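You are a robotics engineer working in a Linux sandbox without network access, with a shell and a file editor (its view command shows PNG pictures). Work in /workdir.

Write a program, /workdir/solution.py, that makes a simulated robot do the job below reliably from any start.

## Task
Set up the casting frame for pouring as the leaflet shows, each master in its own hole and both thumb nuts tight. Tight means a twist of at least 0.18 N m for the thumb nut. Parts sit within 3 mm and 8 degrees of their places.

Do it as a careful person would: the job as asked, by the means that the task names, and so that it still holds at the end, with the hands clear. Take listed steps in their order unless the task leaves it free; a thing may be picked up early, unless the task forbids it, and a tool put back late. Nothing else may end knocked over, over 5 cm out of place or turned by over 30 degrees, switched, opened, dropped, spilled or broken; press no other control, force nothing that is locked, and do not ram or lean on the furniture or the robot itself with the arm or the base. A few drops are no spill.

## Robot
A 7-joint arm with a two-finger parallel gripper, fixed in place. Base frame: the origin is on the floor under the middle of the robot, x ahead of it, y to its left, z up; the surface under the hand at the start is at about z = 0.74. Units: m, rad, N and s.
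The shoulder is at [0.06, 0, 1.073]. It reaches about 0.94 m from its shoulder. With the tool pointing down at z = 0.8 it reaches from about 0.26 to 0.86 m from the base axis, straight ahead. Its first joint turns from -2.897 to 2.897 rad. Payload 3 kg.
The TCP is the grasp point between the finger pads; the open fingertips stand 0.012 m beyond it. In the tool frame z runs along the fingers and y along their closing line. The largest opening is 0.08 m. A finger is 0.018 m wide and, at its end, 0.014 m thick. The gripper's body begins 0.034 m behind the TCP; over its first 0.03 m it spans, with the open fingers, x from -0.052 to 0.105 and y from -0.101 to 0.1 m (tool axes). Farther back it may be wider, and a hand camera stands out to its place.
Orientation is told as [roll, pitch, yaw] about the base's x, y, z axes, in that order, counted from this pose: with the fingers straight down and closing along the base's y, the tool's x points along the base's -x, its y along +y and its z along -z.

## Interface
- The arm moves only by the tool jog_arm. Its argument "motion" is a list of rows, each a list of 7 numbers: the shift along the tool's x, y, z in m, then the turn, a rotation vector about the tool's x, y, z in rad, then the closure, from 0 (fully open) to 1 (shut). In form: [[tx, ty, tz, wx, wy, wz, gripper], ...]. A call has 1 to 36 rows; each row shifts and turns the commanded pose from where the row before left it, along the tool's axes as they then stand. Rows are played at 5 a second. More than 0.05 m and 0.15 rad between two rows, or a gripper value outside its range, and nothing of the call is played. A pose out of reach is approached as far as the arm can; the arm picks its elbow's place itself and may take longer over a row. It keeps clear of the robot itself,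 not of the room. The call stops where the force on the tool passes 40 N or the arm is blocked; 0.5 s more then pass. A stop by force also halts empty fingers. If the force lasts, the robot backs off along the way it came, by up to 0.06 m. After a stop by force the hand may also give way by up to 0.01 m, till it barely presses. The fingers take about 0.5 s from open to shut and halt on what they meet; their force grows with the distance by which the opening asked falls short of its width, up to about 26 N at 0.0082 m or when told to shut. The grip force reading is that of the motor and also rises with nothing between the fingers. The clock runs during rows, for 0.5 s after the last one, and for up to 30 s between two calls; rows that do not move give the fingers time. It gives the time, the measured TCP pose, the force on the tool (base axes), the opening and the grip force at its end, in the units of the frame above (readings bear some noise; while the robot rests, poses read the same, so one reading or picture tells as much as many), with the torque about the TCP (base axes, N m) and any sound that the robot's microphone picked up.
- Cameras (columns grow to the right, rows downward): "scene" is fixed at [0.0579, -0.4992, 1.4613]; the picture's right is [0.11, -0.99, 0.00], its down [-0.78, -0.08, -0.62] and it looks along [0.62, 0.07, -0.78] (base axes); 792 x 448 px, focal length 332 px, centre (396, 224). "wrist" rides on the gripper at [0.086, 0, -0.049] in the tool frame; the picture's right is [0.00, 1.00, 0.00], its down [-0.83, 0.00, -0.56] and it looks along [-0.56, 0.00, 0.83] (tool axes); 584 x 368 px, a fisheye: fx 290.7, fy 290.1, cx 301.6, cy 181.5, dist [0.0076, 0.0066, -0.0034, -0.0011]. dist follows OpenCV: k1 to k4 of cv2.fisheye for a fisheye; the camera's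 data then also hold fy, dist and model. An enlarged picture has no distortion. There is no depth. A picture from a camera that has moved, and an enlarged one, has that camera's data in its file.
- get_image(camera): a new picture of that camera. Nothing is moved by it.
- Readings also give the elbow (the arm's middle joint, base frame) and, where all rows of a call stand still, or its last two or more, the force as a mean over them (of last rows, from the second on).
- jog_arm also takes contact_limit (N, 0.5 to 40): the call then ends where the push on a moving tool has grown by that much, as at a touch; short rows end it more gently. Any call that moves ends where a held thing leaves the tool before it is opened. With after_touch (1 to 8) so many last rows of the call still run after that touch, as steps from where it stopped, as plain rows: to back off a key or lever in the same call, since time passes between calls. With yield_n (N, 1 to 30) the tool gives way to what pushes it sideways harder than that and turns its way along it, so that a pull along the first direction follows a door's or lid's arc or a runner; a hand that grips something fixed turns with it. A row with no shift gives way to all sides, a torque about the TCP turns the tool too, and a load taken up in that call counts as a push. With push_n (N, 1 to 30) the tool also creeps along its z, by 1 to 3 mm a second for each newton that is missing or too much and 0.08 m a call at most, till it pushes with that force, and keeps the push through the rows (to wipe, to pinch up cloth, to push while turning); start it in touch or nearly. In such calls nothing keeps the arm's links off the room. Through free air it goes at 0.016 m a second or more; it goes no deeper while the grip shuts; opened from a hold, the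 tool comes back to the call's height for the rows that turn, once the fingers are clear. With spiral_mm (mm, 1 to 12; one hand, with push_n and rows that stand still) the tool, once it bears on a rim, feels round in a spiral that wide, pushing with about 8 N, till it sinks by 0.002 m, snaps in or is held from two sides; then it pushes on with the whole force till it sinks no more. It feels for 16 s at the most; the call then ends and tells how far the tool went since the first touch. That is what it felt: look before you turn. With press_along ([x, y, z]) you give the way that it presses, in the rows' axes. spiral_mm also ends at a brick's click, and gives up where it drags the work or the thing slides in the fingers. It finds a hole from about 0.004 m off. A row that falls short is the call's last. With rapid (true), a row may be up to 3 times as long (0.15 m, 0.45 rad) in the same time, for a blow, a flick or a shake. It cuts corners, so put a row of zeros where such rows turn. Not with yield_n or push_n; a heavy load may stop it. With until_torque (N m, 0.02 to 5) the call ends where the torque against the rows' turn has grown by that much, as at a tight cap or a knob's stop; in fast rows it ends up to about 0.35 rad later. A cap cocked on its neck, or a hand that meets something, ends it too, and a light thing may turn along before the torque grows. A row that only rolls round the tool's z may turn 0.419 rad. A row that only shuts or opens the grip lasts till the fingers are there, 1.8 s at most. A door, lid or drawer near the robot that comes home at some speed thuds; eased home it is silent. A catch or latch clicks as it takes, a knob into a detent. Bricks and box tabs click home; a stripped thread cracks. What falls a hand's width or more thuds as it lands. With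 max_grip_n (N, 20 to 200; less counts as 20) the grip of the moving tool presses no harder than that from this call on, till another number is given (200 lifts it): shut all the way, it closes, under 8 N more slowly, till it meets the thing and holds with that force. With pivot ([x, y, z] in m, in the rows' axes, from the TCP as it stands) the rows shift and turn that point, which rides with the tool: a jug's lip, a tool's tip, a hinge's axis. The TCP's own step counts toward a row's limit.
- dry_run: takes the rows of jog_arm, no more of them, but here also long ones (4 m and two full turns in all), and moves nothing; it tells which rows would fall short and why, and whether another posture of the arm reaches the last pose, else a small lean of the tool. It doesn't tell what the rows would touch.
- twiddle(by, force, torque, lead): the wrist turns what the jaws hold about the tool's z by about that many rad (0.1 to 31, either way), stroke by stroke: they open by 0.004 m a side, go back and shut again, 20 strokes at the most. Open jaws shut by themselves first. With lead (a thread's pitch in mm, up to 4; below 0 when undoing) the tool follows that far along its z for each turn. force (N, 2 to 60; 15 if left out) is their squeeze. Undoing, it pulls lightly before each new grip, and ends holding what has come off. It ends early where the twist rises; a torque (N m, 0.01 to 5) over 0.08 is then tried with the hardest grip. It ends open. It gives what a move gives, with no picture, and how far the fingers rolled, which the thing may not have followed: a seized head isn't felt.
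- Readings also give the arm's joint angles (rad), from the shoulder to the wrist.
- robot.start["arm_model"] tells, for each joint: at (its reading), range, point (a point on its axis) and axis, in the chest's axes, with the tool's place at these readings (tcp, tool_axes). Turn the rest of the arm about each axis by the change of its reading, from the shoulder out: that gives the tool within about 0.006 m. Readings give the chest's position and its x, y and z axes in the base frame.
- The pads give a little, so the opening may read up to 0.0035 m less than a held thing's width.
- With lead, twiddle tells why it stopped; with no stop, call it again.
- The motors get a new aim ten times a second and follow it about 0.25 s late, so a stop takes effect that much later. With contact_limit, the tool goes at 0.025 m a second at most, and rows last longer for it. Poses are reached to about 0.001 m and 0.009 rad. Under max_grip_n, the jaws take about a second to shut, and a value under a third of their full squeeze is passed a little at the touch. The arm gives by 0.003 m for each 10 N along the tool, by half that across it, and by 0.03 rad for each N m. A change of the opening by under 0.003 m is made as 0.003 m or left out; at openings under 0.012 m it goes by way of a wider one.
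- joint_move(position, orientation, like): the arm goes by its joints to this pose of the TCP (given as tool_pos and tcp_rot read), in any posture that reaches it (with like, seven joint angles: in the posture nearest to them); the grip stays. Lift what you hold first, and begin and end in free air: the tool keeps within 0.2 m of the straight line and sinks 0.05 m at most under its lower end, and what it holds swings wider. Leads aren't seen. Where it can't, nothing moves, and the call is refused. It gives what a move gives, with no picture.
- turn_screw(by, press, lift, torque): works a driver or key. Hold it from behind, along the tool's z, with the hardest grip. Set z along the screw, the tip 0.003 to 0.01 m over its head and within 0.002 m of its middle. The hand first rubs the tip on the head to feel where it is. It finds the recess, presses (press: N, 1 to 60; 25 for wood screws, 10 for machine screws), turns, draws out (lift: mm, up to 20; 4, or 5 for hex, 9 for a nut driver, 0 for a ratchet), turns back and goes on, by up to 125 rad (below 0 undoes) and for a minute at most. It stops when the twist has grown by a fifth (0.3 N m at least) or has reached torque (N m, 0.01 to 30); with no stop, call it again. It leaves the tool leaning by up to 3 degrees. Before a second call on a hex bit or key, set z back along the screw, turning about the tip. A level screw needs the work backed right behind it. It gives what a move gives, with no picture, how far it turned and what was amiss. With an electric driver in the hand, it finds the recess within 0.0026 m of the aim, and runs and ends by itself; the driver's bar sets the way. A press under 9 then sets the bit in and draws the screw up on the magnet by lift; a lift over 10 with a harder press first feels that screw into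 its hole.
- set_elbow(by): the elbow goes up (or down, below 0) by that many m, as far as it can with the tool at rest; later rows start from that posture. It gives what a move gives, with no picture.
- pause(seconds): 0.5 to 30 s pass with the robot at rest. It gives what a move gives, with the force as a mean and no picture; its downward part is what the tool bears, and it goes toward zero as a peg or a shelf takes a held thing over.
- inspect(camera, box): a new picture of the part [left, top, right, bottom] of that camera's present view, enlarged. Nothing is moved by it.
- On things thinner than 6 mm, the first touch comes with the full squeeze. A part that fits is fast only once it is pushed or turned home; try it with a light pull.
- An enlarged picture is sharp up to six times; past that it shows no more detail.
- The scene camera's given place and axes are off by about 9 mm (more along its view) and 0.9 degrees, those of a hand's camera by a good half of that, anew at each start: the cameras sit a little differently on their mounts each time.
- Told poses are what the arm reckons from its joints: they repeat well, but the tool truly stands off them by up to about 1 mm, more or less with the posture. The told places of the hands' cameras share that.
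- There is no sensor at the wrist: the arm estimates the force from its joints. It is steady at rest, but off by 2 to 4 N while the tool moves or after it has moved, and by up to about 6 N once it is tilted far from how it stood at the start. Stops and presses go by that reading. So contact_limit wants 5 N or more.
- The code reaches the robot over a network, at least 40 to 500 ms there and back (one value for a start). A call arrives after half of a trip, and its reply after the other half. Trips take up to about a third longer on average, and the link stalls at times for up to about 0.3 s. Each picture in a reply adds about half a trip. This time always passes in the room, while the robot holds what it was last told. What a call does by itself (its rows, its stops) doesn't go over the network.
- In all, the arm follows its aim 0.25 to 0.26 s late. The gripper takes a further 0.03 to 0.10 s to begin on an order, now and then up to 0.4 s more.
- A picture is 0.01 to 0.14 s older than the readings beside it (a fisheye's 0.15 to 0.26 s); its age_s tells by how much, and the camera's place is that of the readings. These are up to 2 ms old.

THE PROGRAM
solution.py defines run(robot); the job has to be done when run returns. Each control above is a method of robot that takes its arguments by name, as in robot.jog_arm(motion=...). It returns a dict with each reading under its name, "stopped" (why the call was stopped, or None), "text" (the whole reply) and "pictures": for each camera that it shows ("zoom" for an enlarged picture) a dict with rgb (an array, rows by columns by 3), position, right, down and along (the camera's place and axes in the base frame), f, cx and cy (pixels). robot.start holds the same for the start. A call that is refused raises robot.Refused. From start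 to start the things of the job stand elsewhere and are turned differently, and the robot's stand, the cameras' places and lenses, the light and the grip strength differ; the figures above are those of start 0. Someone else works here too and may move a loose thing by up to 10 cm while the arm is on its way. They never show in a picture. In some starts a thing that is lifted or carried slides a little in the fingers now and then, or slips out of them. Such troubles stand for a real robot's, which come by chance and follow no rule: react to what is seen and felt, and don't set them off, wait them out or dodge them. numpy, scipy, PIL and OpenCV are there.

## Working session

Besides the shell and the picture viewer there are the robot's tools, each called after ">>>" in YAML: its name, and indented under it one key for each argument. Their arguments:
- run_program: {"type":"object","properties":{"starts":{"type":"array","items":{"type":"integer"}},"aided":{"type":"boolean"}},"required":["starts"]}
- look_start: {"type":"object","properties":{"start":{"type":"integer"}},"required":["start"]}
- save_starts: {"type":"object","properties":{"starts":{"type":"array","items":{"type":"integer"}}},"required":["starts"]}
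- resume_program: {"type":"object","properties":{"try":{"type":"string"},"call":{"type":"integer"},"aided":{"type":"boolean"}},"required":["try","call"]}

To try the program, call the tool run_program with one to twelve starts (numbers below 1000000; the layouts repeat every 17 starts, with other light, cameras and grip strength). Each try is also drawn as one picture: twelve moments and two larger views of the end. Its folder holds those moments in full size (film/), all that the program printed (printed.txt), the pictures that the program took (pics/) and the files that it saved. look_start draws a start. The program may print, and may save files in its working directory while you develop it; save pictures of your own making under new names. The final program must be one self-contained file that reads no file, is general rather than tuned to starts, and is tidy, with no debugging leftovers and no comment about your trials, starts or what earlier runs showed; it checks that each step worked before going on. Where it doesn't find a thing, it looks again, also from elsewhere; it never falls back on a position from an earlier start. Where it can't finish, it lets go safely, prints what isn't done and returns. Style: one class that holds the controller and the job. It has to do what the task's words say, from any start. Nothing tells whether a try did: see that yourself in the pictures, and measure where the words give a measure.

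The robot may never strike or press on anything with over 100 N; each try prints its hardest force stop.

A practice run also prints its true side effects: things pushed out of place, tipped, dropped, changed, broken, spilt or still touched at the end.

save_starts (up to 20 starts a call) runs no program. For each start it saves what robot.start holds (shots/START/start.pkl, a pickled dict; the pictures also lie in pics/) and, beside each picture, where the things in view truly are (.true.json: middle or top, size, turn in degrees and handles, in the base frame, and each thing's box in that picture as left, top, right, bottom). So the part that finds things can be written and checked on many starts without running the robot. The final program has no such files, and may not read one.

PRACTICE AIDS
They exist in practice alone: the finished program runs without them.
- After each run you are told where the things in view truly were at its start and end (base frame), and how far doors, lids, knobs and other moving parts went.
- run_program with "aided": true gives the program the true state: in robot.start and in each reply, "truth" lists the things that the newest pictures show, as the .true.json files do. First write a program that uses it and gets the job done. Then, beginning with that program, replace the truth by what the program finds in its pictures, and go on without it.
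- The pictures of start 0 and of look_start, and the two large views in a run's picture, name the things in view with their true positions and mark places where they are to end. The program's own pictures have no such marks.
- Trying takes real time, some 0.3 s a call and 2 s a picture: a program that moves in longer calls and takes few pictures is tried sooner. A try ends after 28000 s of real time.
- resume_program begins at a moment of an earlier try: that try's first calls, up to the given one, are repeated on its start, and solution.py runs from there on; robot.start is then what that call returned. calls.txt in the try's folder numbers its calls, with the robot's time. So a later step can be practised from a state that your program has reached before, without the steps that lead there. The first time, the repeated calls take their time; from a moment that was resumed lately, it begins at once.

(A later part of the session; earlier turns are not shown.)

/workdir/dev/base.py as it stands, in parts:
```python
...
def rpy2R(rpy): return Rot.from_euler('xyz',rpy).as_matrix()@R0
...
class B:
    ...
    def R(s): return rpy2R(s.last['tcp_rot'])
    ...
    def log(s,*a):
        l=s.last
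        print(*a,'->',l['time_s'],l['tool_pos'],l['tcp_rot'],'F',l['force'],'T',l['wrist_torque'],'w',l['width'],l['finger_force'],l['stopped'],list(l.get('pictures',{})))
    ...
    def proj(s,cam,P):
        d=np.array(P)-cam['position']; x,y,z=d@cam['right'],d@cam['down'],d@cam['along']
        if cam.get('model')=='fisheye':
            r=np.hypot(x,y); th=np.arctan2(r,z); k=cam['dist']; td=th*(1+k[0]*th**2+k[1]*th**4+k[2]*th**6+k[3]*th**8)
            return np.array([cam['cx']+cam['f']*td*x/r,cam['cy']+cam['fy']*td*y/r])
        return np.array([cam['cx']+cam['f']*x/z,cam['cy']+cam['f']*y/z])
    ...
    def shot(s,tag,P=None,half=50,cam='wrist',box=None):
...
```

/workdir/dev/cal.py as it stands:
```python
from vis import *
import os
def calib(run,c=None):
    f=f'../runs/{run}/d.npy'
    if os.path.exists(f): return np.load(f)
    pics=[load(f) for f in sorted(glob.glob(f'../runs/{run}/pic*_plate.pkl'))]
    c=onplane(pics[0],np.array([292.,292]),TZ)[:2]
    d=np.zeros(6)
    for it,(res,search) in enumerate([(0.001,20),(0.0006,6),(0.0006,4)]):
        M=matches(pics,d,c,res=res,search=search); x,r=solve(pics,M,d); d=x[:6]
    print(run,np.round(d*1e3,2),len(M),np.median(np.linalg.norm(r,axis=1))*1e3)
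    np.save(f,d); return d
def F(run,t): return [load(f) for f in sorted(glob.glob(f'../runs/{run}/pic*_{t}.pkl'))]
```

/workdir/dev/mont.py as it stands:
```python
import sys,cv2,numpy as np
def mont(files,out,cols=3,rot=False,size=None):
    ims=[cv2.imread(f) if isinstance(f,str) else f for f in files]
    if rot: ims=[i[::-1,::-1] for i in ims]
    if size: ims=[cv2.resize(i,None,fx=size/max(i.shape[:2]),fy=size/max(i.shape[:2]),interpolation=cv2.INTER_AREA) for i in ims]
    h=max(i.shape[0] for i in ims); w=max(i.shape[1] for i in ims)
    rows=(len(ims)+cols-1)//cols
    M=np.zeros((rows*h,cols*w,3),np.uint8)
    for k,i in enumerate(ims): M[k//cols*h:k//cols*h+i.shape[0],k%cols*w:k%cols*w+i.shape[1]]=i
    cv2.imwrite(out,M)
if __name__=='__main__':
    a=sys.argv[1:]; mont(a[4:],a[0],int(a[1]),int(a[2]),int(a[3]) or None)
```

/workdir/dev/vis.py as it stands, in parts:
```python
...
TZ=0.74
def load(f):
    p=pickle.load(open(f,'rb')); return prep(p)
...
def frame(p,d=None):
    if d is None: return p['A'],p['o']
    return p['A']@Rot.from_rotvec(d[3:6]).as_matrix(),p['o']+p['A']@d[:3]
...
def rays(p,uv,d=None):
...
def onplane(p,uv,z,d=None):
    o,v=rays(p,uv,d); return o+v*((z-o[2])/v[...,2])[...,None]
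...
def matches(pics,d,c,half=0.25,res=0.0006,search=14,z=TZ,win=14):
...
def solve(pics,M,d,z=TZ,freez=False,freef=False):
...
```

View /workdir/m.png

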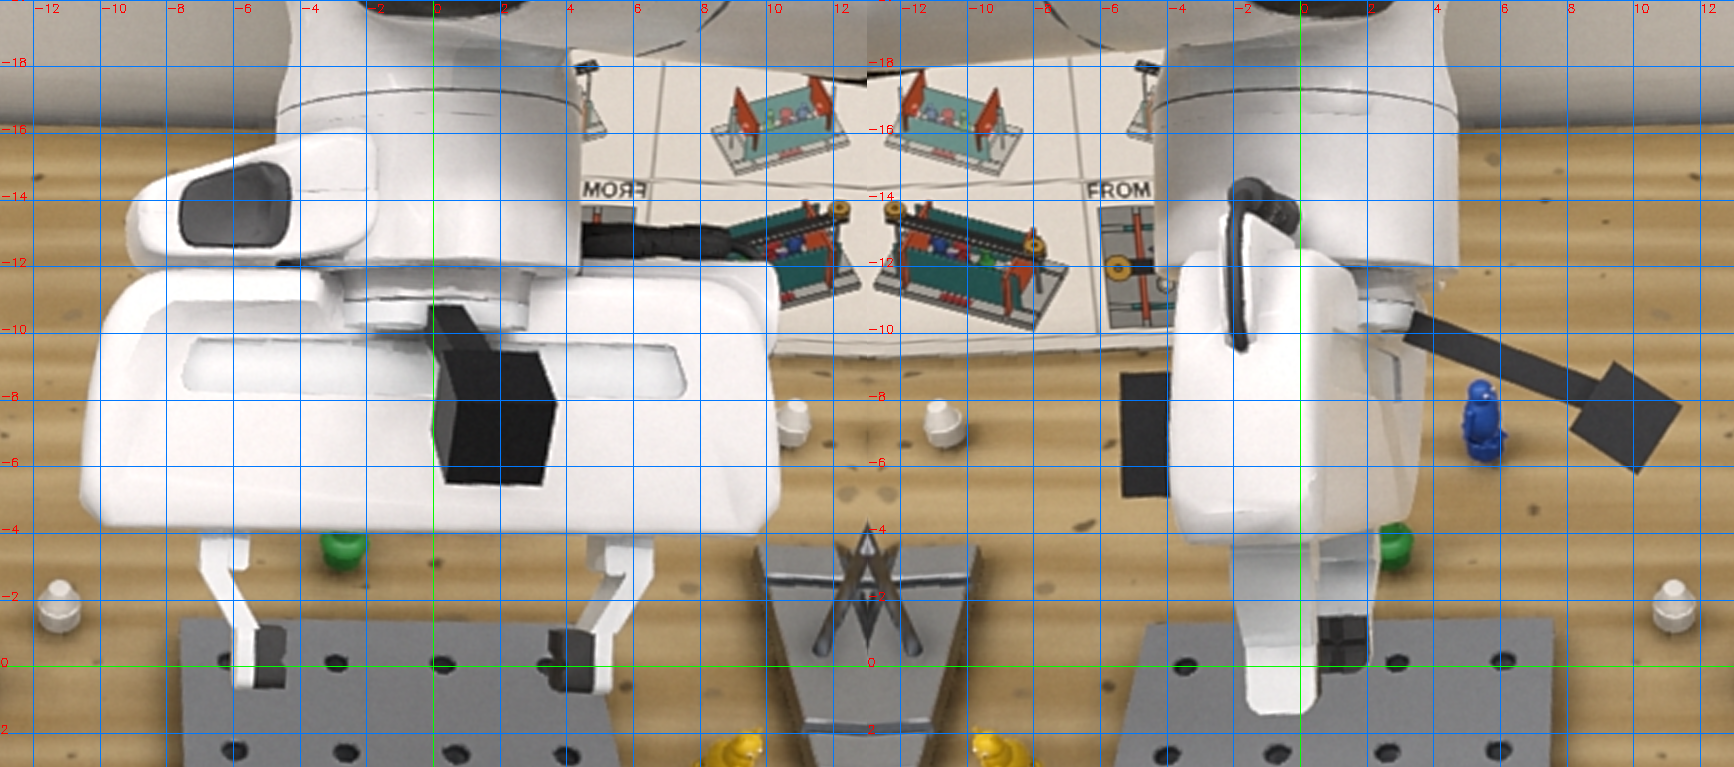

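```bash
cd /workdir/dev
cat > sil.py <<'EOF'
from cal import *
from scipy.spatial import cKDTree
K=40
ANG=np.linspace(0,2*np.pi,K,endpoint=False)
def balls(row):
    k,v=row[0],np.array(row[1:],float)*1e-3
    if k in'EeW': b=[v[:6]]
    elif k in'Cc': b=[[*v[:3],v[3],v[3],v[3]],[*v[4:7],v[7],v[7],v[7]]]
    elif k=='D': b=[[0,0,v[0],v[1],v[1],2e-5],[0,0,v[2],v[3],v[3],2e-5]]
    b=np.array(b if len(b)==2 else b*2)
    return [b,b*[-1,1,1,1,1,1]] if k in'ecW' else [b]
def build(rows): return np.array([b for r in rows for b in balls(r)])
def outline(Bs,R,t,p,d,step=3.0):
    A,o=frame(p,d); om=R.T@(o-t)
    c,r=Bs[...,:3],np.abs(Bs[...,3:]); e=(om-c)/r; n2=(e*e).sum(-1,keepdims=True)
    a=np.cross(e,[0.31,0.87,0.38]); a/=np.linalg.norm(a,axis=-1,keepdims=True); b=np.cross(e,a)/np.sqrt(n2)
    U=(e/n2)[...,None,:]+np.sqrt(1-1/n2)[...,None]*(a[...,None,:]*np.cos(ANG)[:,None]+b[...,None,:]*np.sin(ANG)[:,None])
    P=(c[...,None,:]+U*r[...,None,:]).reshape(len(Bs),-1,3); U=U.reshape(len(Bs),-1,3)
    uv=proj(p,P@R.T+t,d).astype(np.float32)
    mask=np.zeros(p['rgb'].shape[:2],np.uint8); S=[]
    for k in range(len(Bs)):
        h=cv2.convexHull(uv[k],returnPoints=False)[:,0]; g=np.roll(h,-1)
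        cv2.fillConvexPoly(mask,np.round(uv[k,h]*16).astype(np.int32),1,shift=4)
        L=np.linalg.norm(uv[k,g]-uv[k,h],axis=1); cum=np.r_[0,np.cumsum(L)]
        s=np.arange(step/2,cum[-1],step); i=np.searchsorted(cum,s)-1; w=(s-cum[i])/L[i]
        S.append(np.c_[np.full(len(s),k),h[i],g[i],w])
    S=np.vstack(S); k,i,j=S[:,:3].T.astype(int); w=S[:,3:]
    q=uv[k,i]*(1-w)+uv[k,j]*w; T=uv[k,j]-uv[k,i]; N=np.c_[T[:,1],-T[:,0]]/np.linalg.norm(T,axis=1,keepdims=True)
    z=np.round(q+2*N).astype(int); H,W=mask.shape
    ok=(z[:,0]>1)&(z[:,1]>1)&(z[:,0]<W-2)&(z[:,1]<H-2); ok[ok]=mask[z[ok,1],z[ok,0]]==0
    k,i,j,w=k[ok],i[ok],j[ok],w[ok]
    return dict(k=k,e1=i//K,e2=j//K,u1=U[k,i],u2=U[k,j],w=w,q=q[ok],N=N[ok],mask=mask)
def points(Bs,S):
    b1=Bs[S['k'],S['e1']]; b2=Bs[S['k'],S['e2']]
    return (b1[:,:3]+np.abs(b1[:,3:])*S['u1'])*(1-S['w'])+(b2[:,:3]+np.abs(b2[:,3:])*S['u2'])*S['w']
def chroma(rgb):
    f=np.log(cv2.GaussianBlur(rgb.astype(np.float32),(0,0),0.8)+4)
    return np.stack([f[...,0]-f[...,1],f[...,2]-f[...,1]],-1)
def Rz(a): return Rot.from_rotvec([0,0,a]).as_matrix()
def sample(im,uv): 
    uv=uv.astype(np.float32); return cv2.remap(im,uv[...,0],uv[...,1],cv2.INTER_LINEAR,borderMode=cv2.BORDER_REPLICATE)
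BASE=[['D',0,5,6,5],['D',6,10,17.5,10]]
INIT={
'owl':[['E',0,0,31,11.5,11,15],['E',0,0,46,11,9.5,8],['c',6,0,51,2.6,9.5,0,58.5,0.7],['e',11,1,31,3,8,11],['e',4,-9,18.5,3,4,1.8],['C',0,-9,46.5,1.5,0,-12,44,0.6],['W',4.5,-8.5,48,2.3,2.3,2.3]],
'penguin':[['E',0,0,30,10.5,10,14.5],['E',0,0,47,7,7,7],['C',0,-6,47,1.8,0,-14,46,0.5],['c',9.5,0,38,3,14,1,23,1.5],['e',4,-8,18.5,3,4.5,1.5],['E',0,10,19,3.5,4,2],['W',2.8,-6,49,1.3,1.3,1.3]],
'cat':[['E',0,3,27,9,10,11],['E',0,-3,34,7,6,9],['E',0,-4,46,7,6,6],['c',3.5,-3.5,50,2.4,5,-3.5,55.5,0.5],['c',3,-7,33,2.5,3,-7,19,2.5],['e',7,-3,19.5,3,5.5,2.3],['C',0,11,21,2,9,9,20,1.8],['C',9,9,20,1.8,12,0,20,1.6],['C',12,0,20,1.6,9,-6,20,1.4],['W',2.8,-9.3,47,1.4,1.4,1.4]],
'rabbit':[['E',0,3,27,8.5,11,9],['E',0,-6,36,5.5,6.5,5.5],['e',2.7,-2.5,45.5,2,1.8,8],['E',0,13,25,3,3,3],['c',3,-6.5,28,2,3,-7,19,2],['e',7,-1,19.5,3,6.5,2.3],['W',3.2,-10.5,37,1.3,1.3,1.3]],
'mushroom':[['E',0,0,41.5,13,13,7],['D',18,4.7,38,3.7],['E',0,0,18.5,10,10,3],['C',6,-4,20,1.6,8.5,-5,28,1.5],['E',8.5,-5,29,4,4,2.4]],
'pawn':[['E',0,0,52,7,7,7],['E',0,0,43.5,7.5,7.5,2],['D',23,7.5,43,3.8],['E',0,0,21,12.5,12.5,5]],
'cone':[['D',17.5,9,28,5]]}
def truth(run,name):
    T=pickle.load(open(f'../runs/{run}/truth.pkl','rb')); T=T['things'] if isinstance(T,dict) else T
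    return min([t for t in T if name in t['name']],key=lambda t:np.hypot(*t['centre'][:2]))
def overlay(p,S):
    im=p['rgb'].copy()
    for q in S['q']: cv2.circle(im,tuple(np.round(q*4).astype(int)),3,(0,255,255),-1,shift=2)
    c=S['q'].mean(0).astype(int); x=np.clip(c[0]-150,0,284); y=np.clip(c[1]-230,0,124)
    return im[y:y+460,x:x+300][::-1,::-1,::-1]
EOF
cat > fitm.py <<'EOF'
from sil import *
from mont import mont
import sys,json
np.set_printoptions(precision=2,suppress=True,linewidth=170)
def segment(p,m0,name):
    C=np.dstack([chroma(p['rgb']),0.25*np.log(cv2.GaussianBlur(p['rgb'].mean(2),(0,0),.8)+4)]).astype(np.float32)
    core=cv2.erode(m0,np.ones((21,21)))>0; ring=(cv2.dilate(m0,np.ones((91,91)))>0)&~(cv2.dilate(m0,np.ones((41,41)))>0)
    crit=(3,20,1e-3)
    fg=np.median(C[core],0); bg=cv2.kmeans(C[ring],6,None,crit,2,cv2.KMEANS_PP_CENTERS)[2]; bg=bg[np.linalg.norm((bg-fg)[:,:2],axis=1)>0.15] if name!='cone' else bg
    w=np.array([1,1,0.5])
    m=(np.linalg.norm((C-fg)*w,axis=2)<1.0*np.min([np.linalg.norm((C-b)*w,axis=2) for b in bg],0)).astype(np.uint8)
    m&=cv2.dilate(m0,np.ones((71,71))); m=cv2.morphologyEx(m,cv2.MORPH_OPEN,np.ones((3,3)))
    cs,_=cv2.findContours(m,cv2.RETR_CCOMP,cv2.CHAIN_APPROX_NONE); c=max(cs,key=cv2.contourArea)
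    m=np.zeros_like(m); cv2.drawContours(m,[c],0,1,-1)
    c=c[:,0].astype(float); sm=cv2.GaussianBlur(m.astype(np.float32),(0,0),2)
    G=np.dstack([cv2.Sobel(sm,-1,1,0),cv2.Sobel(sm,-1,0,1)]); N=-sample(G,c[None])[0]; N/=np.linalg.norm(N,axis=1,keepdims=True)+1e-9
    s=np.arange(-4,4.01,0.5); pr=sample(cv2.GaussianBlur(p['rgb'].astype(np.float32),(0,0),0.8),c[:,None]+s[:,None]*N[:,None])
    g=np.linalg.norm(pr[:,2:]-pr[:,:-2],axis=2); g=np.maximum(g-0.6*g.max(1,keepdims=True),0)
    return c+N*((g*s[1:-1]).sum(1)/(g.sum(1)+1e-9))[:,None],N
def fit(name,runs):
    rows=[list(r) for r in BASE+INIT[name]]
    V=[(i,p,calib(r)) for i,r in enumerate(runs) for p in F(r,name)]
    tr=[truth(r,name) for r in runs]; pose0=np.array([[*np.array(t['centre'][:2])*1e3,t['yaw']] for t in tr])
    idx=[(a,b) for a,r in enumerate(rows) for b in range(1,len(r)) if not (r[0] in'EC' and r[b]==0 and (b in(1,5) or name in('pawn','mushroom'))) and r[0]!='W' and (a,b) not in[(0,1),(0,3)]]
    x0=np.r_[[rows[a][b] for a,b in idx],pose0.ravel(),np.zeros(3*len(V))]; n=len(idx)
    sig=np.r_[np.full(n,1.5),np.tile([3,3,0.3],len(runs)),np.tile([0.5,0.5,0.15],len(V))]
    def unpack(x):
        rr=[list(r) for r in rows]
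        for (a,b),v in zip(idx,x): rr[a][b]=v
        for r in rr:
            if r[0]=='E' and name in('pawn','mushroom'): r[5]=r[4]
        rr[0][4]=rr[0][2]; rr[1][4]=rr[1][2]
        ps=x[n:n+3*len(runs)].reshape(-1,3); sh=x[n+3*len(runs):].reshape(-1,3)*1e-3
        return rr,[(Rz(np.radians(ps[i,2])),np.r_[ps[i,:2]*1e-3,TZ]+s) for (i,_,_),s in zip(V,sh)]
    x=x0.copy(); rr,T=unpack(x); Bs=build(rr); white=np.array([r[0]=='W' for r in rows for b in balls(r)])
    for it in range(14):
        rr,T=unpack(x); Bs=build(rr); C=[]
        if it in(0,3): E=[segment(p,outline(Bs,*t,p,d)['mask'],name) for (_,p,d),t in zip(V,T)]
        for (_,p,d),t,(c,N) in zip(V,T,E):
            S=outline(Bs,*t,p,d); wn=6
            a=np.c_[S['q'],wn*S['N']]; b=np.c_[c,wn*N][::2]
            d1,j1=cKDTree(b).query(a); d2,j2=cKDTree(a).query(b); lim=max(30-4*it,9)
            mi=np.r_[np.flatnonzero(d1<lim),j2[d2<lim*1.5]]; q=np.r_[b[j1[d1<lim],:2],b[d2<lim*1.5,:2]]
            ok=~white[S['k'][mi]]; mi=mi[ok]
            C.append(({k:v[mi] for k,v in S.items() if k!='mask'},q[ok]))
        def res(x):
            rr,T=unpack(x); Bs=build(rr)
            return np.concatenate([((proj(p,points(Bs,S)@t[0].T+t[1],d)-q)*S['N']).sum(1) for (_,p,d),t,(S,q) in zip(V,T,C)])
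        r=res(x); J=np.array([(res(x+0.01*e)-r)/0.01 for e in np.eye(len(x))]).T
        sc=max(6-it,1.2); w=0.1/(1+(r/sc)**2)
        x=x-np.linalg.solve(J.T@(J*w[:,None])+np.diag(1/sig**2)+0.5*np.eye(len(x)),J.T@(w*r)+(x-x0)/sig**2)
    rr,T=unpack(x); Bs=build(rr)
    print(name,'med px',np.median(np.abs(r)),'pose',x[n:n+3*len(runs)]-pose0.ravel())
    rr=[[r[0]]+[round(float(v),1) for v in r[1:]] for r in rr]; print(rr)
    json.dump(rr,open(f'model_{name}.json','w'))
    return [overlay(p,outline(Bs,*t,p,d)) for (_,p,d),t in zip(V,T)]
if __name__=='__main__':
    ims=[]
    for name in sys.argv[1:]:
        o=fit(name,['008_start12']+(['009_start0'] if name in('cat','rabbit') else []))
        ims+=o[::2][:8] if name!='cat' else o[1::2]
    mont(ims,'../m.png',10,size=300)
EOF
time python3 fitm.py owl penguin cat rabbit mushroom pawn cone
```

```text
owl med px 0.3100087879321708 pose [-0.18  0.26 -0.08]
[['D', 0.0, 3.8, 6.0, 3.8], ['D', 6.1, 9.7, 16.5, 9.7], ['E', 0.0, -0.0, 31.0, 11.6, 10.3, 17.1], ['E', 0.0, -0.9, 47.3, 10.3, 9.0, 8.2], ['c', 5.5, -0.1, 51.4, 3.0, 9.0, -0.1, 57.9, 0.7], ['e', 10.4, 1.2, 32.0, 2.8, 6.9, 11.0], ['e', 4.1, -8.4, 17.9, 3.2, 3.9, 1.7], ['C', 0.0, -9.0, 46.5, 1.9, 0.0, -11.4, 43.9, 0.5], ['W', 4.5, -8.5, 48.0, 2.3, 2.3, 2.3]]
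penguin med px 0.23433306051416097 pose [ 0.36 -1.    0.19]
[['D', 0.0, 4.1, 6.0, 4.1], ['D', 5.9, 9.7, 16.6, 9.7], ['E', 0.0, -0.0, 29.4, 10.1, 9.3, 15.6], ['E', 0.0, -0.9, 47.0, 6.7, 6.7, 6.7], ['C', 0.0, -6.1, 47.0, 2.1, 0.0, -12.2, 45.9, 0.4], ['c', 9.0, -0.1, 38.6, 2.7, 13.9, 0.7, 25.2, 1.3], ['e', 4.1, -7.7, 17.3, 2.8, 4.5, 1.2], ['E', 0.0, 9.5, 18.0, 3.6, 4.2, 1.9], ['W', 2.8, -6.0, 49.0, 1.3, 1.3, 1.3]]
numpy/_core/fromnumeric.py:3860: RuntimeWarning: Mean of empty slice.
  return _methods._mean(a, axis=axis, dtype=dtype,
numpy/_core/_methods.py:136: RuntimeWarning: invalid value encountered in divide
  ret = um.true_divide(
Traceback (most recent call last):
  File "/workdir/dev/fitm.py", line 60, in <module>
    o=fit(name,['008_start12']+(['009_start0'] if name in('cat','rabbit') else []))
  File "/workdir/dev/fitm.py", line 38, in fit
    if it in(0,3): E=[segment(p,outline(Bs,*t,p,d)['mask'],name) for (_,p,d),t in zip(V,T)]
                      ~~~~~~~^^^^^^^^^^^^^^^^^^^^^^^^^^^^^^^^^^^
  File "/workdir/dev/fitm.py", line 9, in segment
    fg=np.median(C[core],0); bg=cv2.kmeans(C[ring],6,None,crit,2,cv2.KMEANS_PP_CENTERS)[2]; bg=bg[np.linalg.norm((bg-fg)[:,:2],axis=1)>0.15] if name!='cone' else bg
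                                ~~~~~~~~~~^^^^^^^^^^^^^^^^^^^^^^^^^^^^^^^^^^^^^^^^^^^^^
cv2.error: OpenCV(4.12.0) /io/opencv/modules/core/src/kmeans.cpp:243: error: (-2:Unspecified error) in function 'double cv::kmeans(cv::InputArray, int, cv::InputOutputArray, cv::TermCriteria, int, int, cv::OutputArray)'
> There can't be more clusters than elements (expected: 'N >= K'), where
>     'N' is 0
> must be greater than or equal to
>     'K' is 6


real	0m10.866s
user	0m13.485s
sys	0m0.919s
```

View /workdir/m.png

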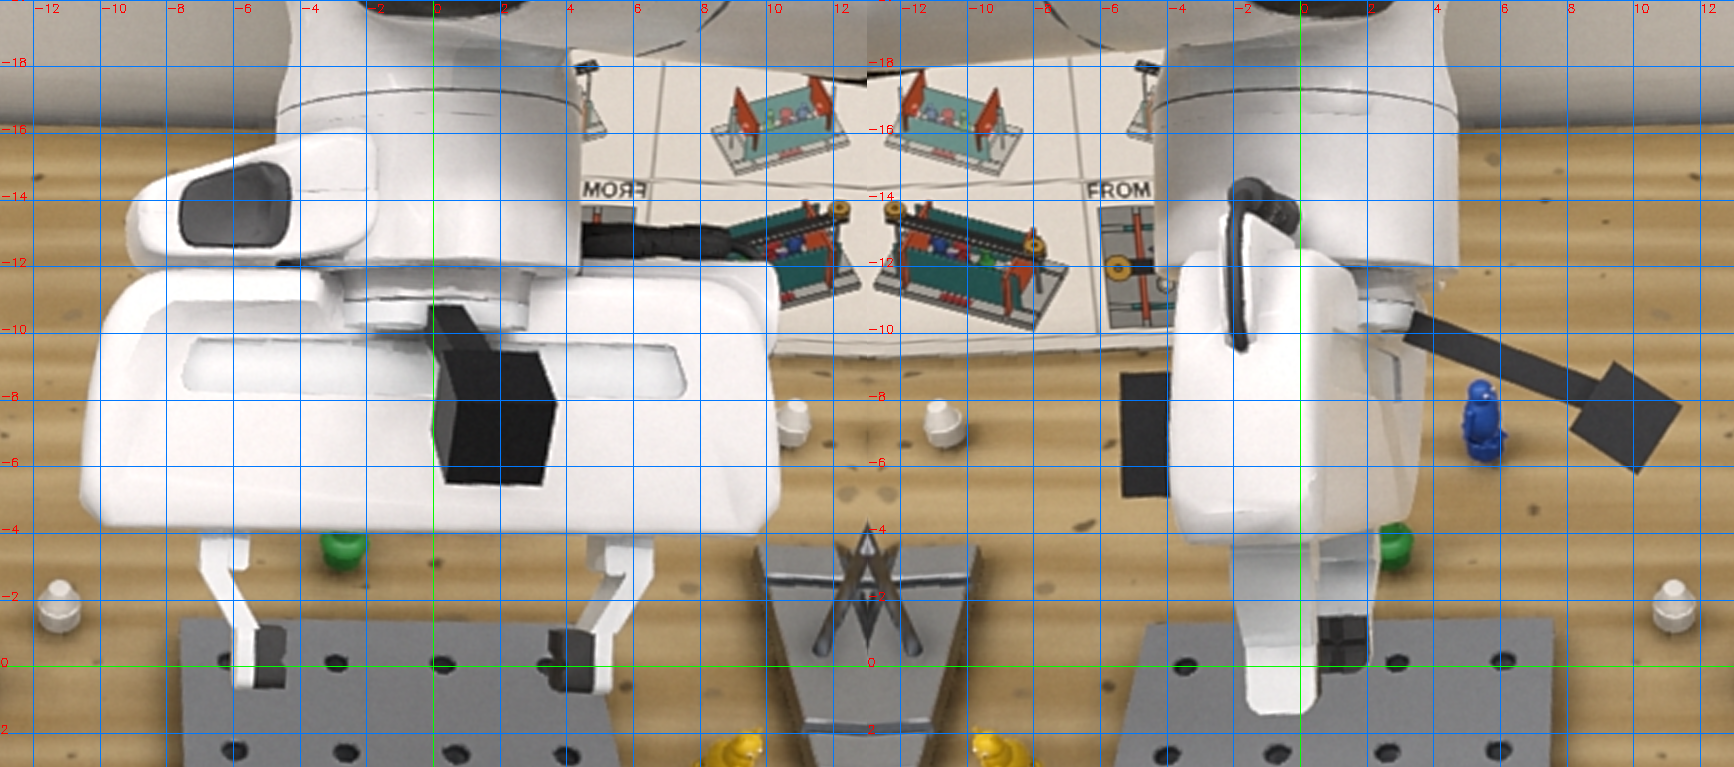

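```bash
cd /workdir/dev; sed -i "s/if name in t\['name'\]\]/if name in t['name'].split()]/" sil.py; export OPENBLAS_NUM_THREADS=1; time python3 fitm.py cat rabbit mushroom pawn cone 2>&1 | tail -20
```

```text
cat med px 0.44374519794918205 pose [-1.3  -1.49 -0.19  0.33  2.4  -0.16]
[['D', 0.0, 4.6, 6.0, 4.6], ['D', 5.6, 9.8, 16.1, 9.8], ['E', 0.0, 1.9, 26.2, 9.1, 10.2, 11.0], ['E', 0.0, -1.5, 36.1, 6.4, 6.1, 8.0], ['E', 0.0, -3.4, 45.9, 6.8, 6.0, 5.7], ['c', 3.6, -2.6, 48.6, 2.5, 5.2, -2.6, 53.9, 0.7], ['c', 2.9, -5.4, 33.6, 2.5, 3.0, -7.0, 17.7, 2.6], ['e', 6.5, -1.4, 17.7, 2.8, 6.9, 2.2], ['C', 0.0, 11.5, 18.8, 1.2, 9.4, 10.0, 18.2, 1.7], ['C', 9.1, 9.9, 18.1, 1.9, 12.1, 0.5, 18.1, 1.7], ['C', 12.0, 0.9, 18.1, 1.8, 11.0, -6.9, 18.4, 0.3], ['W', 2.8, -9.3, 47.0, 1.4, 1.4, 1.4]]
rabbit med px 0.3649469361297893 pose [-1.64  1.76  0.09  3.07  1.6  -0.24]
[['D', 0.0, 4.6, 6.0, 4.6], ['D', 5.6, 9.9, 16.1, 9.9], ['E', 0.0, 2.2, 23.8, 7.9, 10.1, 8.9], ['E', 0.0, -4.6, 34.6, 5.4, 6.5, 5.0], ['e', 2.9, -1.4, 44.5, 1.9, 1.4, 7.7], ['E', 0.0, 12.6, 20.9, 2.8, 2.9, 2.9], ['c', 2.6, -6.2, 27.2, 1.6, 2.3, -7.5, 17.6, 2.1], ['e', 5.7, -0.9, 17.7, 2.7, 8.0, 2.3], ['W', 3.2, -10.5, 37.0, 1.3, 1.3, 1.3]]
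mushroom med px 0.6394321870790705 pose [-0.97 -0.6   0.04]
[['D', 0.0, 4.2, 6.0, 4.2], ['D', 5.7, 9.6, 18.1, 9.6], ['E', 0.0, 0.0, 40.9, 12.9, 12.9, 6.7], ['D', 18.0, 5.0, 38.0, 3.5], ['E', 0.0, 0.0, 17.3, 10.4, 10.4, 1.9], ['C', 7.3, -3.9, 19.3, 1.9, 9.9, -5.3, 27.5, 1.8], ['E', 9.4, -5.1, 26.9, 4.1, 4.1, 2.5]]
pawn med px 0.28863951961593903 pose [ 0.3  -0.6  -0.03]
[['D', 0.0, 4.5, 6.0, 4.5], ['D', 5.6, 9.7, 17.5, 9.7], ['E', 0.0, 0.0, 50.7, 7.0, 7.0, 7.0], ['E', 0.0, 0.0, 42.3, 7.7, 7.7, 1.5], ['D', 23.0, 7.3, 42.8, 3.0], ['E', 0.0, 0.0, 17.7, 12.3, 12.3, 5.9]]
cone med px 0.2685524016749392 pose [-0.38 -0.18  0.  ]
[['D', 0.0, 1.5, 6.0, 1.5], ['D', 6.3, 9.8, 16.9, 9.8], ['D', 17.5, 8.9, 27.4, 4.8]]
real	0m23.154s
user	0m23.293s
sys	0m1.056s
```

View /workdir/m.png

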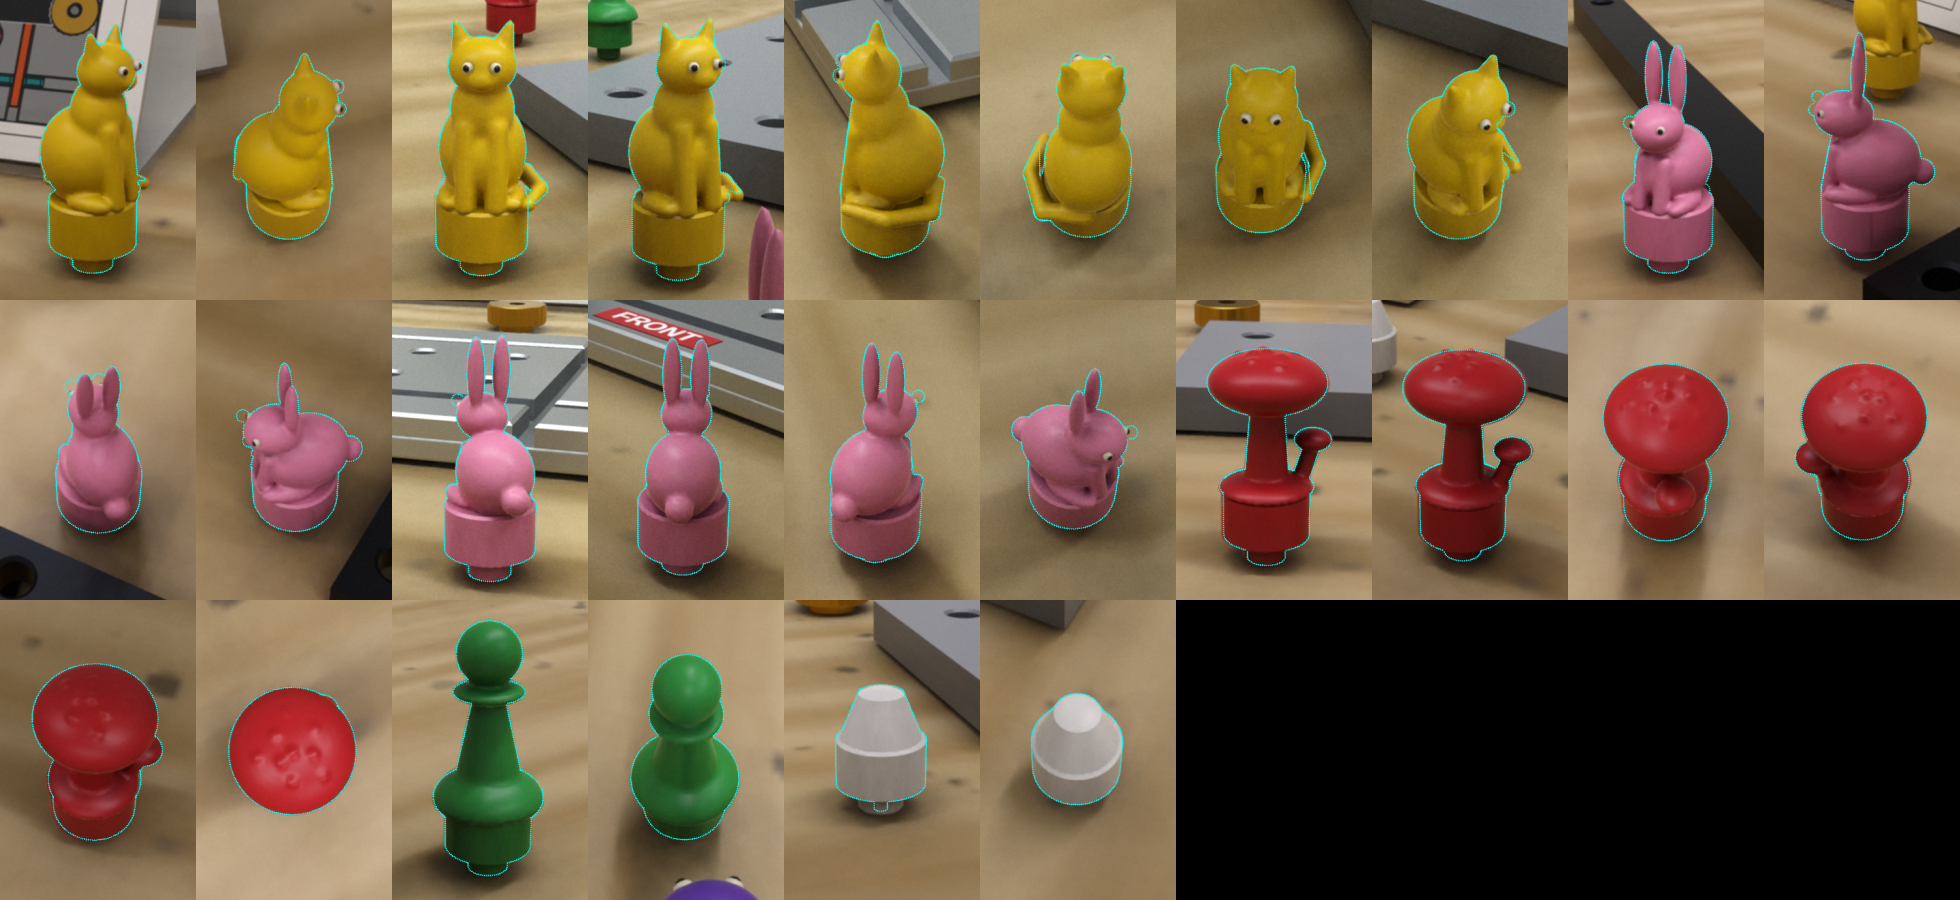

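```bash
cd /workdir/dev; cat > fitp.py <<'EOF'
from sil import *
np.set_printoptions(precision=2,suppress=True,linewidth=170)
names='L W H hx1 hx2 hy hr gy gyw gx gxw lx ly0 ly1'.split()
P0=np.array([121,69,16,18,54,20,6.1,46,4.2,79,4.2,23.5,54,65.])
def model(v):
    L,W,H,hx1,hx2,hy,hr,gy,gyw,gx,gxw,lx,ly0,ly1=v; P=[];N=[];G=[]
    def rectangle(x0,x1,y0,y1,nx,ny,sg,g):
        for y,n in((y0,-1),(y1,1)):
            for x in np.linspace(x0+3,x1-3,nx): P.append((x,y));N.append((0,n*sg));G.append(g)
        for x,n in((x0,-1),(x1,1)):
            for y in np.linspace(y0+3,y1-3,ny): P.append((x,y));N.append((n*sg,0));G.append(g)
    for x0,x1,nx in((-L,-gx-gxw,7),(-gx+gxw,gx-gxw,24),(gx+gxw,L,7)):
        for y0,y1,ny in((-W,-gy-gyw,4),(-gy+gyw,gy-gyw,14),(gy+gyw,W,4)): rectangle(x0,x1,y0,y1,nx,ny,1,0)
    rectangle(-lx,lx,-ly1,-ly0,10,3,-1,1)
    for x in(-hx2,-hx1,hx1,hx2):
        for y in(-hy,hy):
            for a in np.arange(20)*np.pi/10: P.append((x+hr*np.cos(a),y+hr*np.sin(a)));N.append((-np.cos(a),-np.sin(a)));G.append(2)
    return np.c_[P,np.full(len(P),H)]*1e-3,np.c_[N,np.zeros(len(N))],np.array(G)
def find(p,d,P,N,reach):
    s=np.linspace(-reach,reach,41); T=np.cross(N,[0,0,1])
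    uv=proj(p,P[:,None]+s[:,None]*N[:,None],d); im=p['g']
    pr=sum(sample(im,proj(p,P[:,None]+s[:,None]*N[:,None]+k*T[:,None],d)) for k in(-5e-4,0,5e-4))/3
    px=np.linalg.norm(uv[:,-1]-uv[:,0],axis=1)/40
    g=np.linalg.norm(pr[:,2:]-pr[:,:-2],axis=2)/(2*px[:,None])
    pk=(g[:,1:-1]>=g[:,:-2])&(g[:,1:-1]>g[:,2:])&(g[:,1:-1]>np.maximum(3,0.25*g.max(1,keepdims=True)))
    i=pk.argmax(1)+1; a=np.arange(len(P)); off=0.5*(g[a,i-1]-g[a,i+1])/(g[a,i-1]-2*g[a,i]+g[a,i+1]-1e-9)
    ok=pk.any(1)&(uv.min((1,2))>2)&(uv.max((1,2))<581)
    return ok,proj(p,P+((s[i+1]+off*(s[1]-s[0]))[:,None])*N,d)
for run in['009_start0','008_start12']:
  for freed in(0,1):
    d=calib(run); pics=F(run,'plate')+F(run,'pdet')[:3]; t=truth(run,'plate')
    for p in pics: p['g']=cv2.GaussianBlur(p['rgb'].astype(np.float32),(0,0),0.7)
    x0=np.r_[P0,np.array(t['centre'][:2])*1e3,t['yaw'],d*1e3,np.zeros(3*len(pics))]; x=x0.copy(); n=len(P0)
    sig=np.r_[np.full(n,3),3,3,3,np.full(6,10 if freed else 1e-3),np.full(3*len(pics),0.3)]
    def world(x):
        P,N,G=model(x[:n]); R=Rz(np.radians(x[n+2])); return P@R.T+[x[n]*1e-3,x[n+1]*1e-3,TZ],N@R.T,G
    for reach in[.003,.003,.002,.002,.0016,.0016]:
        P,N,G=world(x); sh=x[n+9:].reshape(-1,3)*1e-3
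        C=[find(p,x[n+3:n+9]*1e-3,P+s,N,reach) for p,s in zip(pics,sh)]
        def res(x):
            P,N,G=world(x); sh=x[n+9:].reshape(-1,3)*1e-3
            return np.concatenate([((onplane(p,q[ok],P[0,2]+s[2],x[n+3:n+9]*1e-3)-P[ok]-s)*N[ok]).sum(1)*1e3 for p,s,(ok,q) in zip(pics,sh,C)])
        for k in range(3):
            r=res(x); J=np.array([(res(x+0.01*e)-r)/0.01 for e in np.eye(len(x))]).T
            w=2/(1+(r/(reach*120))**2)**2
            x=x-np.linalg.solve(J.T@(J*w[:,None])+np.diag(1/sig**2),J.T@(w*r)+(x-x0)/sig**2)
    print(run,dict(zip(names,np.round(x[:n],2).tolist())),'\n  pose',x[n:n+3],'d',x[n+3:n+9],'med',np.median(np.abs(r)),'shift rms',x[n+9:].reshape(-1,3).std(0))
    GG=np.concatenate([G[ok] for ok,q in C])
    for g in range(3): print('   ',g,np.histogram(r[GG==g],np.arange(-1.5,1.6,0.2))[0])
EOF
export OPENBLAS_NUM_THREADS=1; time python3 fitp.py
```

```text
009_start0 {'L': 120.62, 'W': 68.81, 'H': 15.66, 'hx1': 17.92, 'hx2': 53.77, 'hy': 19.93, 'hr': 6.14, 'gy': 45.39, 'gyw': 3.91, 'gx': 78.87, 'gxw': 4.19, 'lx': 23.93, 'ly0': 53.81, 'ly1': 65.78} 
  pose [638.46 -42.64 -87.83] d [ 6.1  -2.95 -0.1  -5.96 -2.91  0.38] med 0.4764425939386794 shift rms [0.11 0.13 0.03]
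    0 [237 317 376 386 380 294 341 509 319  93  44  41  37  24   5]
    1 [20 26 37 31 29 16 20 57 24  0  0  0  0  0  0]
    2 [ 20  61 118 150 190 169 223 418 179  39  16  11  13  12   6]
009_start0 {'L': 120.86, 'W': 68.96, 'H': 16.16, 'hx1': 17.96, 'hx2': 53.87, 'hy': 19.97, 'hr': 6.16, 'gy': 45.47, 'gyw': 3.91, 'gx': 79.02, 'gxw': 4.19, 'lx': 24.06, 'ly0': 53.94, 'ly1': 65.94} 
  pose [638.57 -42.72 -87.64] d [ 5.23 -2.71 -1.18 -5.7  -0.08 -2.38] med 0.48220425073046286 shift rms [0.08 0.08 0.03]
    0 [256 316 377 389 354 321 327 548 293  77  56  35  36  21   5]
    1 [17 34 32 25 30 24 19 50 24  5  0  0  0  0  0]
    2 [ 30  62 115 153 187 173 210 439 159  36  17   8  13  12  12]
008_start12 {'L': 119.77, 'W': 68.32, 'H': 15.8, 'hx1': 17.82, 'hx2': 53.35, 'hy': 19.78, 'hr': 6.25, 'gy': 45.03, 'gyw': 4.04, 'gx': 78.63, 'gxw': 3.94, 'lx': 23.93, 'ly0': 53.41, 'ly1': 65.38} 
  pose [644.98  -8.3  -82.13] d [  2.9    3.09 -10.78 -11.19   5.68  -0.41] med 0.5604708774937867 shift rms [0.08 0.08 0.03]
    0 [238 373 411 399 340 317 295 383 270  95  34  30  19  12   8]
    1 [ 7 26 41 27 26 27 28 22 23  6  1  0  0  0  0]
    2 [ 42  68 108 165 184 173 187 193 160  64  35  15  13   7   6]
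008_start12 {'L': 119.88, 'W': 68.41, 'H': 16.31, 'hx1': 17.84, 'hx2': 53.36, 'hy': 19.78, 'hr': 6.27, 'gy': 45.1, 'gyw': 4.05, 'gx': 78.71, 'gxw': 3.92, 'lx': 23.81, 'ly0': 53.44, 'ly1': 65.47} 
  pose [645.    -8.35 -82.21] d [  3.11   3.93 -11.47  -8.86   4.68   0.67] med 0.5637167586864893 shift rms [0.09 0.07 0.03]
    0 [286 400 396 360 333 307 286 392 283  87  35  14  23  12   4]
    1 [15 24 34 41 18 20 20 29 25  8  0  0  0  0  0]
    2 [ 26  73 109 162 171 178 195 219 149  56  31  23  12  12  10]
real	0m9.877s
user	0m9.766s
sys	0m0.096s
```

```bash
cd /workdir/dev; python3 - <<'EOF'
s=open('fitp.py').read()
s=s.replace("np.maximum(3,0.25*g.max(1,keepdims=True))","np.maximum(6,0.45*g.max(1,keepdims=True))")
s=s.replace("for k in(-5e-4,0,5e-4))/3","for k in np.linspace(-1,1,7)[:,None,None,None]*np.where(GG0==2,7e-4,2e-3)[:,None,None])/7")
s=s.replace("def find(","GG0=model(P0)[2]\ndef find(")
s=s.replace("d=calib(run);","d=np.r_[calib(run),0];").replace("np.full(6,10 if freed else 1e-3)","np.full(7,10 if freed else 1e-3)").replace("n+9","n+10")
open('fitp.py','w').write(s)
EOF
export OPENBLAS_NUM_THREADS=1; python3 fitp.py
cat > t4.py <<'EOF'
from cal import *
np.set_printoptions(precision=2,suppress=True,linewidth=170)
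A=F('007_start0','full');B=F('007_start0','plate')
def shift(a,b):
    Y,X=np.mgrid[:584,:584]; o,v=rays(b,np.dstack([X,Y])); uv=proj(a,a['o']+v).astype(np.float32)
    w=cv2.remap(a['rgb'].mean(2).astype(np.float32),uv[...,0],uv[...,1],cv2.INTER_CUBIC); g=cv2.GaussianBlur(b['rgb'].mean(2).astype(np.float32),(0,0),1)
    M=np.eye(2,3,dtype=np.float32); M=cv2.findTransformECC(w[60:-160,60:-60],g[60:-160,60:-60],M,cv2.MOTION_AFFINE)[1]
    return M@[232,232,1]-232,(np.diag(M)-1)*1e3
for a,b in zip(A,B): print(*shift(a,b),end=' | ')
print()
for run in['008_start12','009_start0']:
    pics=F(run,'plate'); d=calib(run); c=onplane(pics[0],np.array([292.,292]),TZ)[:2]
    M=matches(pics,d,c,search=4)
    for fz,ff in[(0,0),(1,0),(0,1),(1,1)]:
        x,r=solve(pics,M,d,freez=fz,freef=ff);print(x*1e3,np.median(np.linalg.norm(r,axis=1))*1e3)
EOF
python3 t4.py
```

```text
009_start0 {'L': 120.59, 'W': 68.88, 'H': 15.46, 'hx1': 17.92, 'hx2': 53.76, 'hy': 19.93, 'hr': 6.1, 'gy': 45.35, 'gyw': 3.84, 'gx': 79.14, 'gxw': 3.76, 'lx': 23.99, 'ly0': 53.93, 'ly1': 65.87} 
  pose [638.46 -42.66 -87.85] d [ 6.1  -2.95 -0.1  -5.96 -2.91  0.38 -0.  ] med 0.25777107326422566 shift rms [0.14 0.16 0.06]
    0 [108 137 217 248 326 369 433 788 407  90  42  38  39  49  24]
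    1 [ 3  6 11 20 37 30 34 68 37 11  0  1  0  0  1]
    2 [  0   7  33  72 119 127 230 579 230  64  18  15  32  25  30]
009_start0 {'L': 120.91, 'W': 69.06, 'H': 15.93, 'hx1': 17.98, 'hx2': 53.93, 'hy': 19.99, 'hr': 6.12, 'gy': 45.5, 'gyw': 3.86, 'gx': 79.35, 'gxw': 3.8, 'lx': 24.01, 'ly0': 54.07, 'ly1': 66.03} 
  pose [638.54 -42.73 -87.68] d [ 5.2  -2.84 -0.68 -6.01  0.11 -1.76 -2.56] med 0.24975379084363214 shift rms [0.09 0.11 0.06]
    0 [115 149 199 240 323 330 457 799 397 114  39  25  45  49  40]
    1 [ 3  7 15 31 23 29 33 71 41  5  0  0  0  0  0]
    2 [  1   9  32  66 126 127 231 614 208  49  21  20  23  29  23]
008_start12 {'L': 119.86, 'W': 68.53, 'H': 15.58, 'hx1': 17.78, 'hx2': 53.37, 'hy': 19.77, 'hr': 6.09, 'gy': 45.04, 'gyw': 3.88, 'gx': 78.66, 'gxw': 3.66, 'lx': 23.68, 'ly0': 53.62, 'ly1': 65.44} 
  pose [644.97  -8.29 -82.11] d [  2.9    3.09 -10.78 -11.19   5.68  -0.41  -0.  ] med 0.27666799118065544 shift rms [0.1  0.11 0.06]
    0 [ 90 189 217 222 234 234 440 746 409 147  56  51  39  30  34]
    1 [ 0  5  7  3 23 30 49 58 48  8  0  0  0  0  2]
    2 [  2  18  42  91 132 151 229 292 224  73  33  18  31  18  19]
008_start12 {'L': 119.92, 'W': 68.57, 'H': 15.73, 'hx1': 17.79, 'hx2': 53.37, 'hy': 19.78, 'hr': 6.09, 'gy': 45.06, 'gyw': 3.88, 'gx': 78.69, 'gxw': 3.68, 'lx': 23.67, 'ly0': 53.66, 'ly1': 65.43} 
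  pose [644.96  -8.31 -82.03] d [  2.74   3.33 -11.24 -10.52   6.21  -1.76   0.86] med 0.2796014594987662 shift rms [0.11 0.11 0.06]
    0 [ 87 212 230 201 218 246 461 721 416 118  75  42  41  25  43]
    1 [ 0  2  4 11 29 21 39 76 44  5  0  0  0  0  3]
    2 [  1  13  40  99 145 169 217 318 184  67  33  20  26  21  21]
[0.6 0.4] [-0.17  0.54] | [0.57 0.4 ] [-0.2  -2.31] | [0.63 0.58] [-1.29 -0.8 ] | [0.68 0.57] [-0.52 -0.11] | [0.64 0.59] [-0.71 -0.25] | [0.71 0.53] [-1.14 -1.53] | [0.51 0.45] [-1.9  -2.63] | [0.64 0.56] [-2.76 -0.8 ] | [0.61 0.58] [-1.59 -2.12] | 
[  2.89   3.08 -10.65 -11.2    5.73  -0.51 740.     0.  ] 0.37869486384353895
[  2.87   2.98 -10.4  -11.2    5.78  -0.41 739.74   0.  ] 0.36657322776017387
[  2.86   2.85 -11.08 -11.91   5.77  -0.64 740.     4.06] 0.3650786179583027
[  2.84   2.6  -11.05 -12.26   5.82  -0.56 739.63   6.  ] 0.3495292649793474
[  6.08  -2.94  -0.09  -5.95  -2.86   0.31 740.     0.  ] 0.2977873711320391
[  6.09  -3.02  -0.11  -6.    -2.87   0.49 739.82   0.  ] 0.2985893372544782
[  6.06  -3.2   -0.54  -6.87  -2.82  -0.08 740.     5.5 ] 0.2851865252368338
[  6.06  -3.44  -0.82  -7.29  -2.82   0.11 739.68   7.43] 0.28009282307600825
```

```bash
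cd /workdir/dev; cat > t5.py <<'EOF'
from cal import *
from base import rpy2R
from mont import mont
ims=[]
for run,tag,k in[('009_start0','plate',4),('008_start12','plate',4),('009_start0','fing',2),('009_start0','fing',3)]:
    d=calib(run); p=F(run,tag)[k]; R=rpy2R(p['read']['tcp_rot']); t=np.array(p['read']['tool_pos']); w=p['read']['width']; print(w)
    res=0.0001
    y,z=np.meshgrid(np.arange(-0.06,0.06,res),np.arange(-0.018,0.022,res))
    uv=proj(p,np.stack([0*y+0.0088,y,z],-1)@R.T+t,d).astype(np.float32); im=cv2.remap(p['rgb'],uv[...,0],uv[...,1],cv2.INTER_CUBIC)
    im=(255*(im/255.)**0.6).astype(np.uint8)
    for yy in(-w/2,w/2,-w/2-0.014,w/2+0.014): cv2.line(im,(int((yy+0.06)/res),0),(int((yy+0.06)/res),999),(0,255,0))
    for zz in(-0.006,0.012): cv2.line(im,(0,int((zz+0.018)/res)),(2000,int((zz+0.018)/res)),(0,255,0))
    ims.append(im[...,::-1])
mont(ims,'../m.png',1)
EOF
python3 t5.py
```

```text
0.0801
0.0799
0.024
0.0
```

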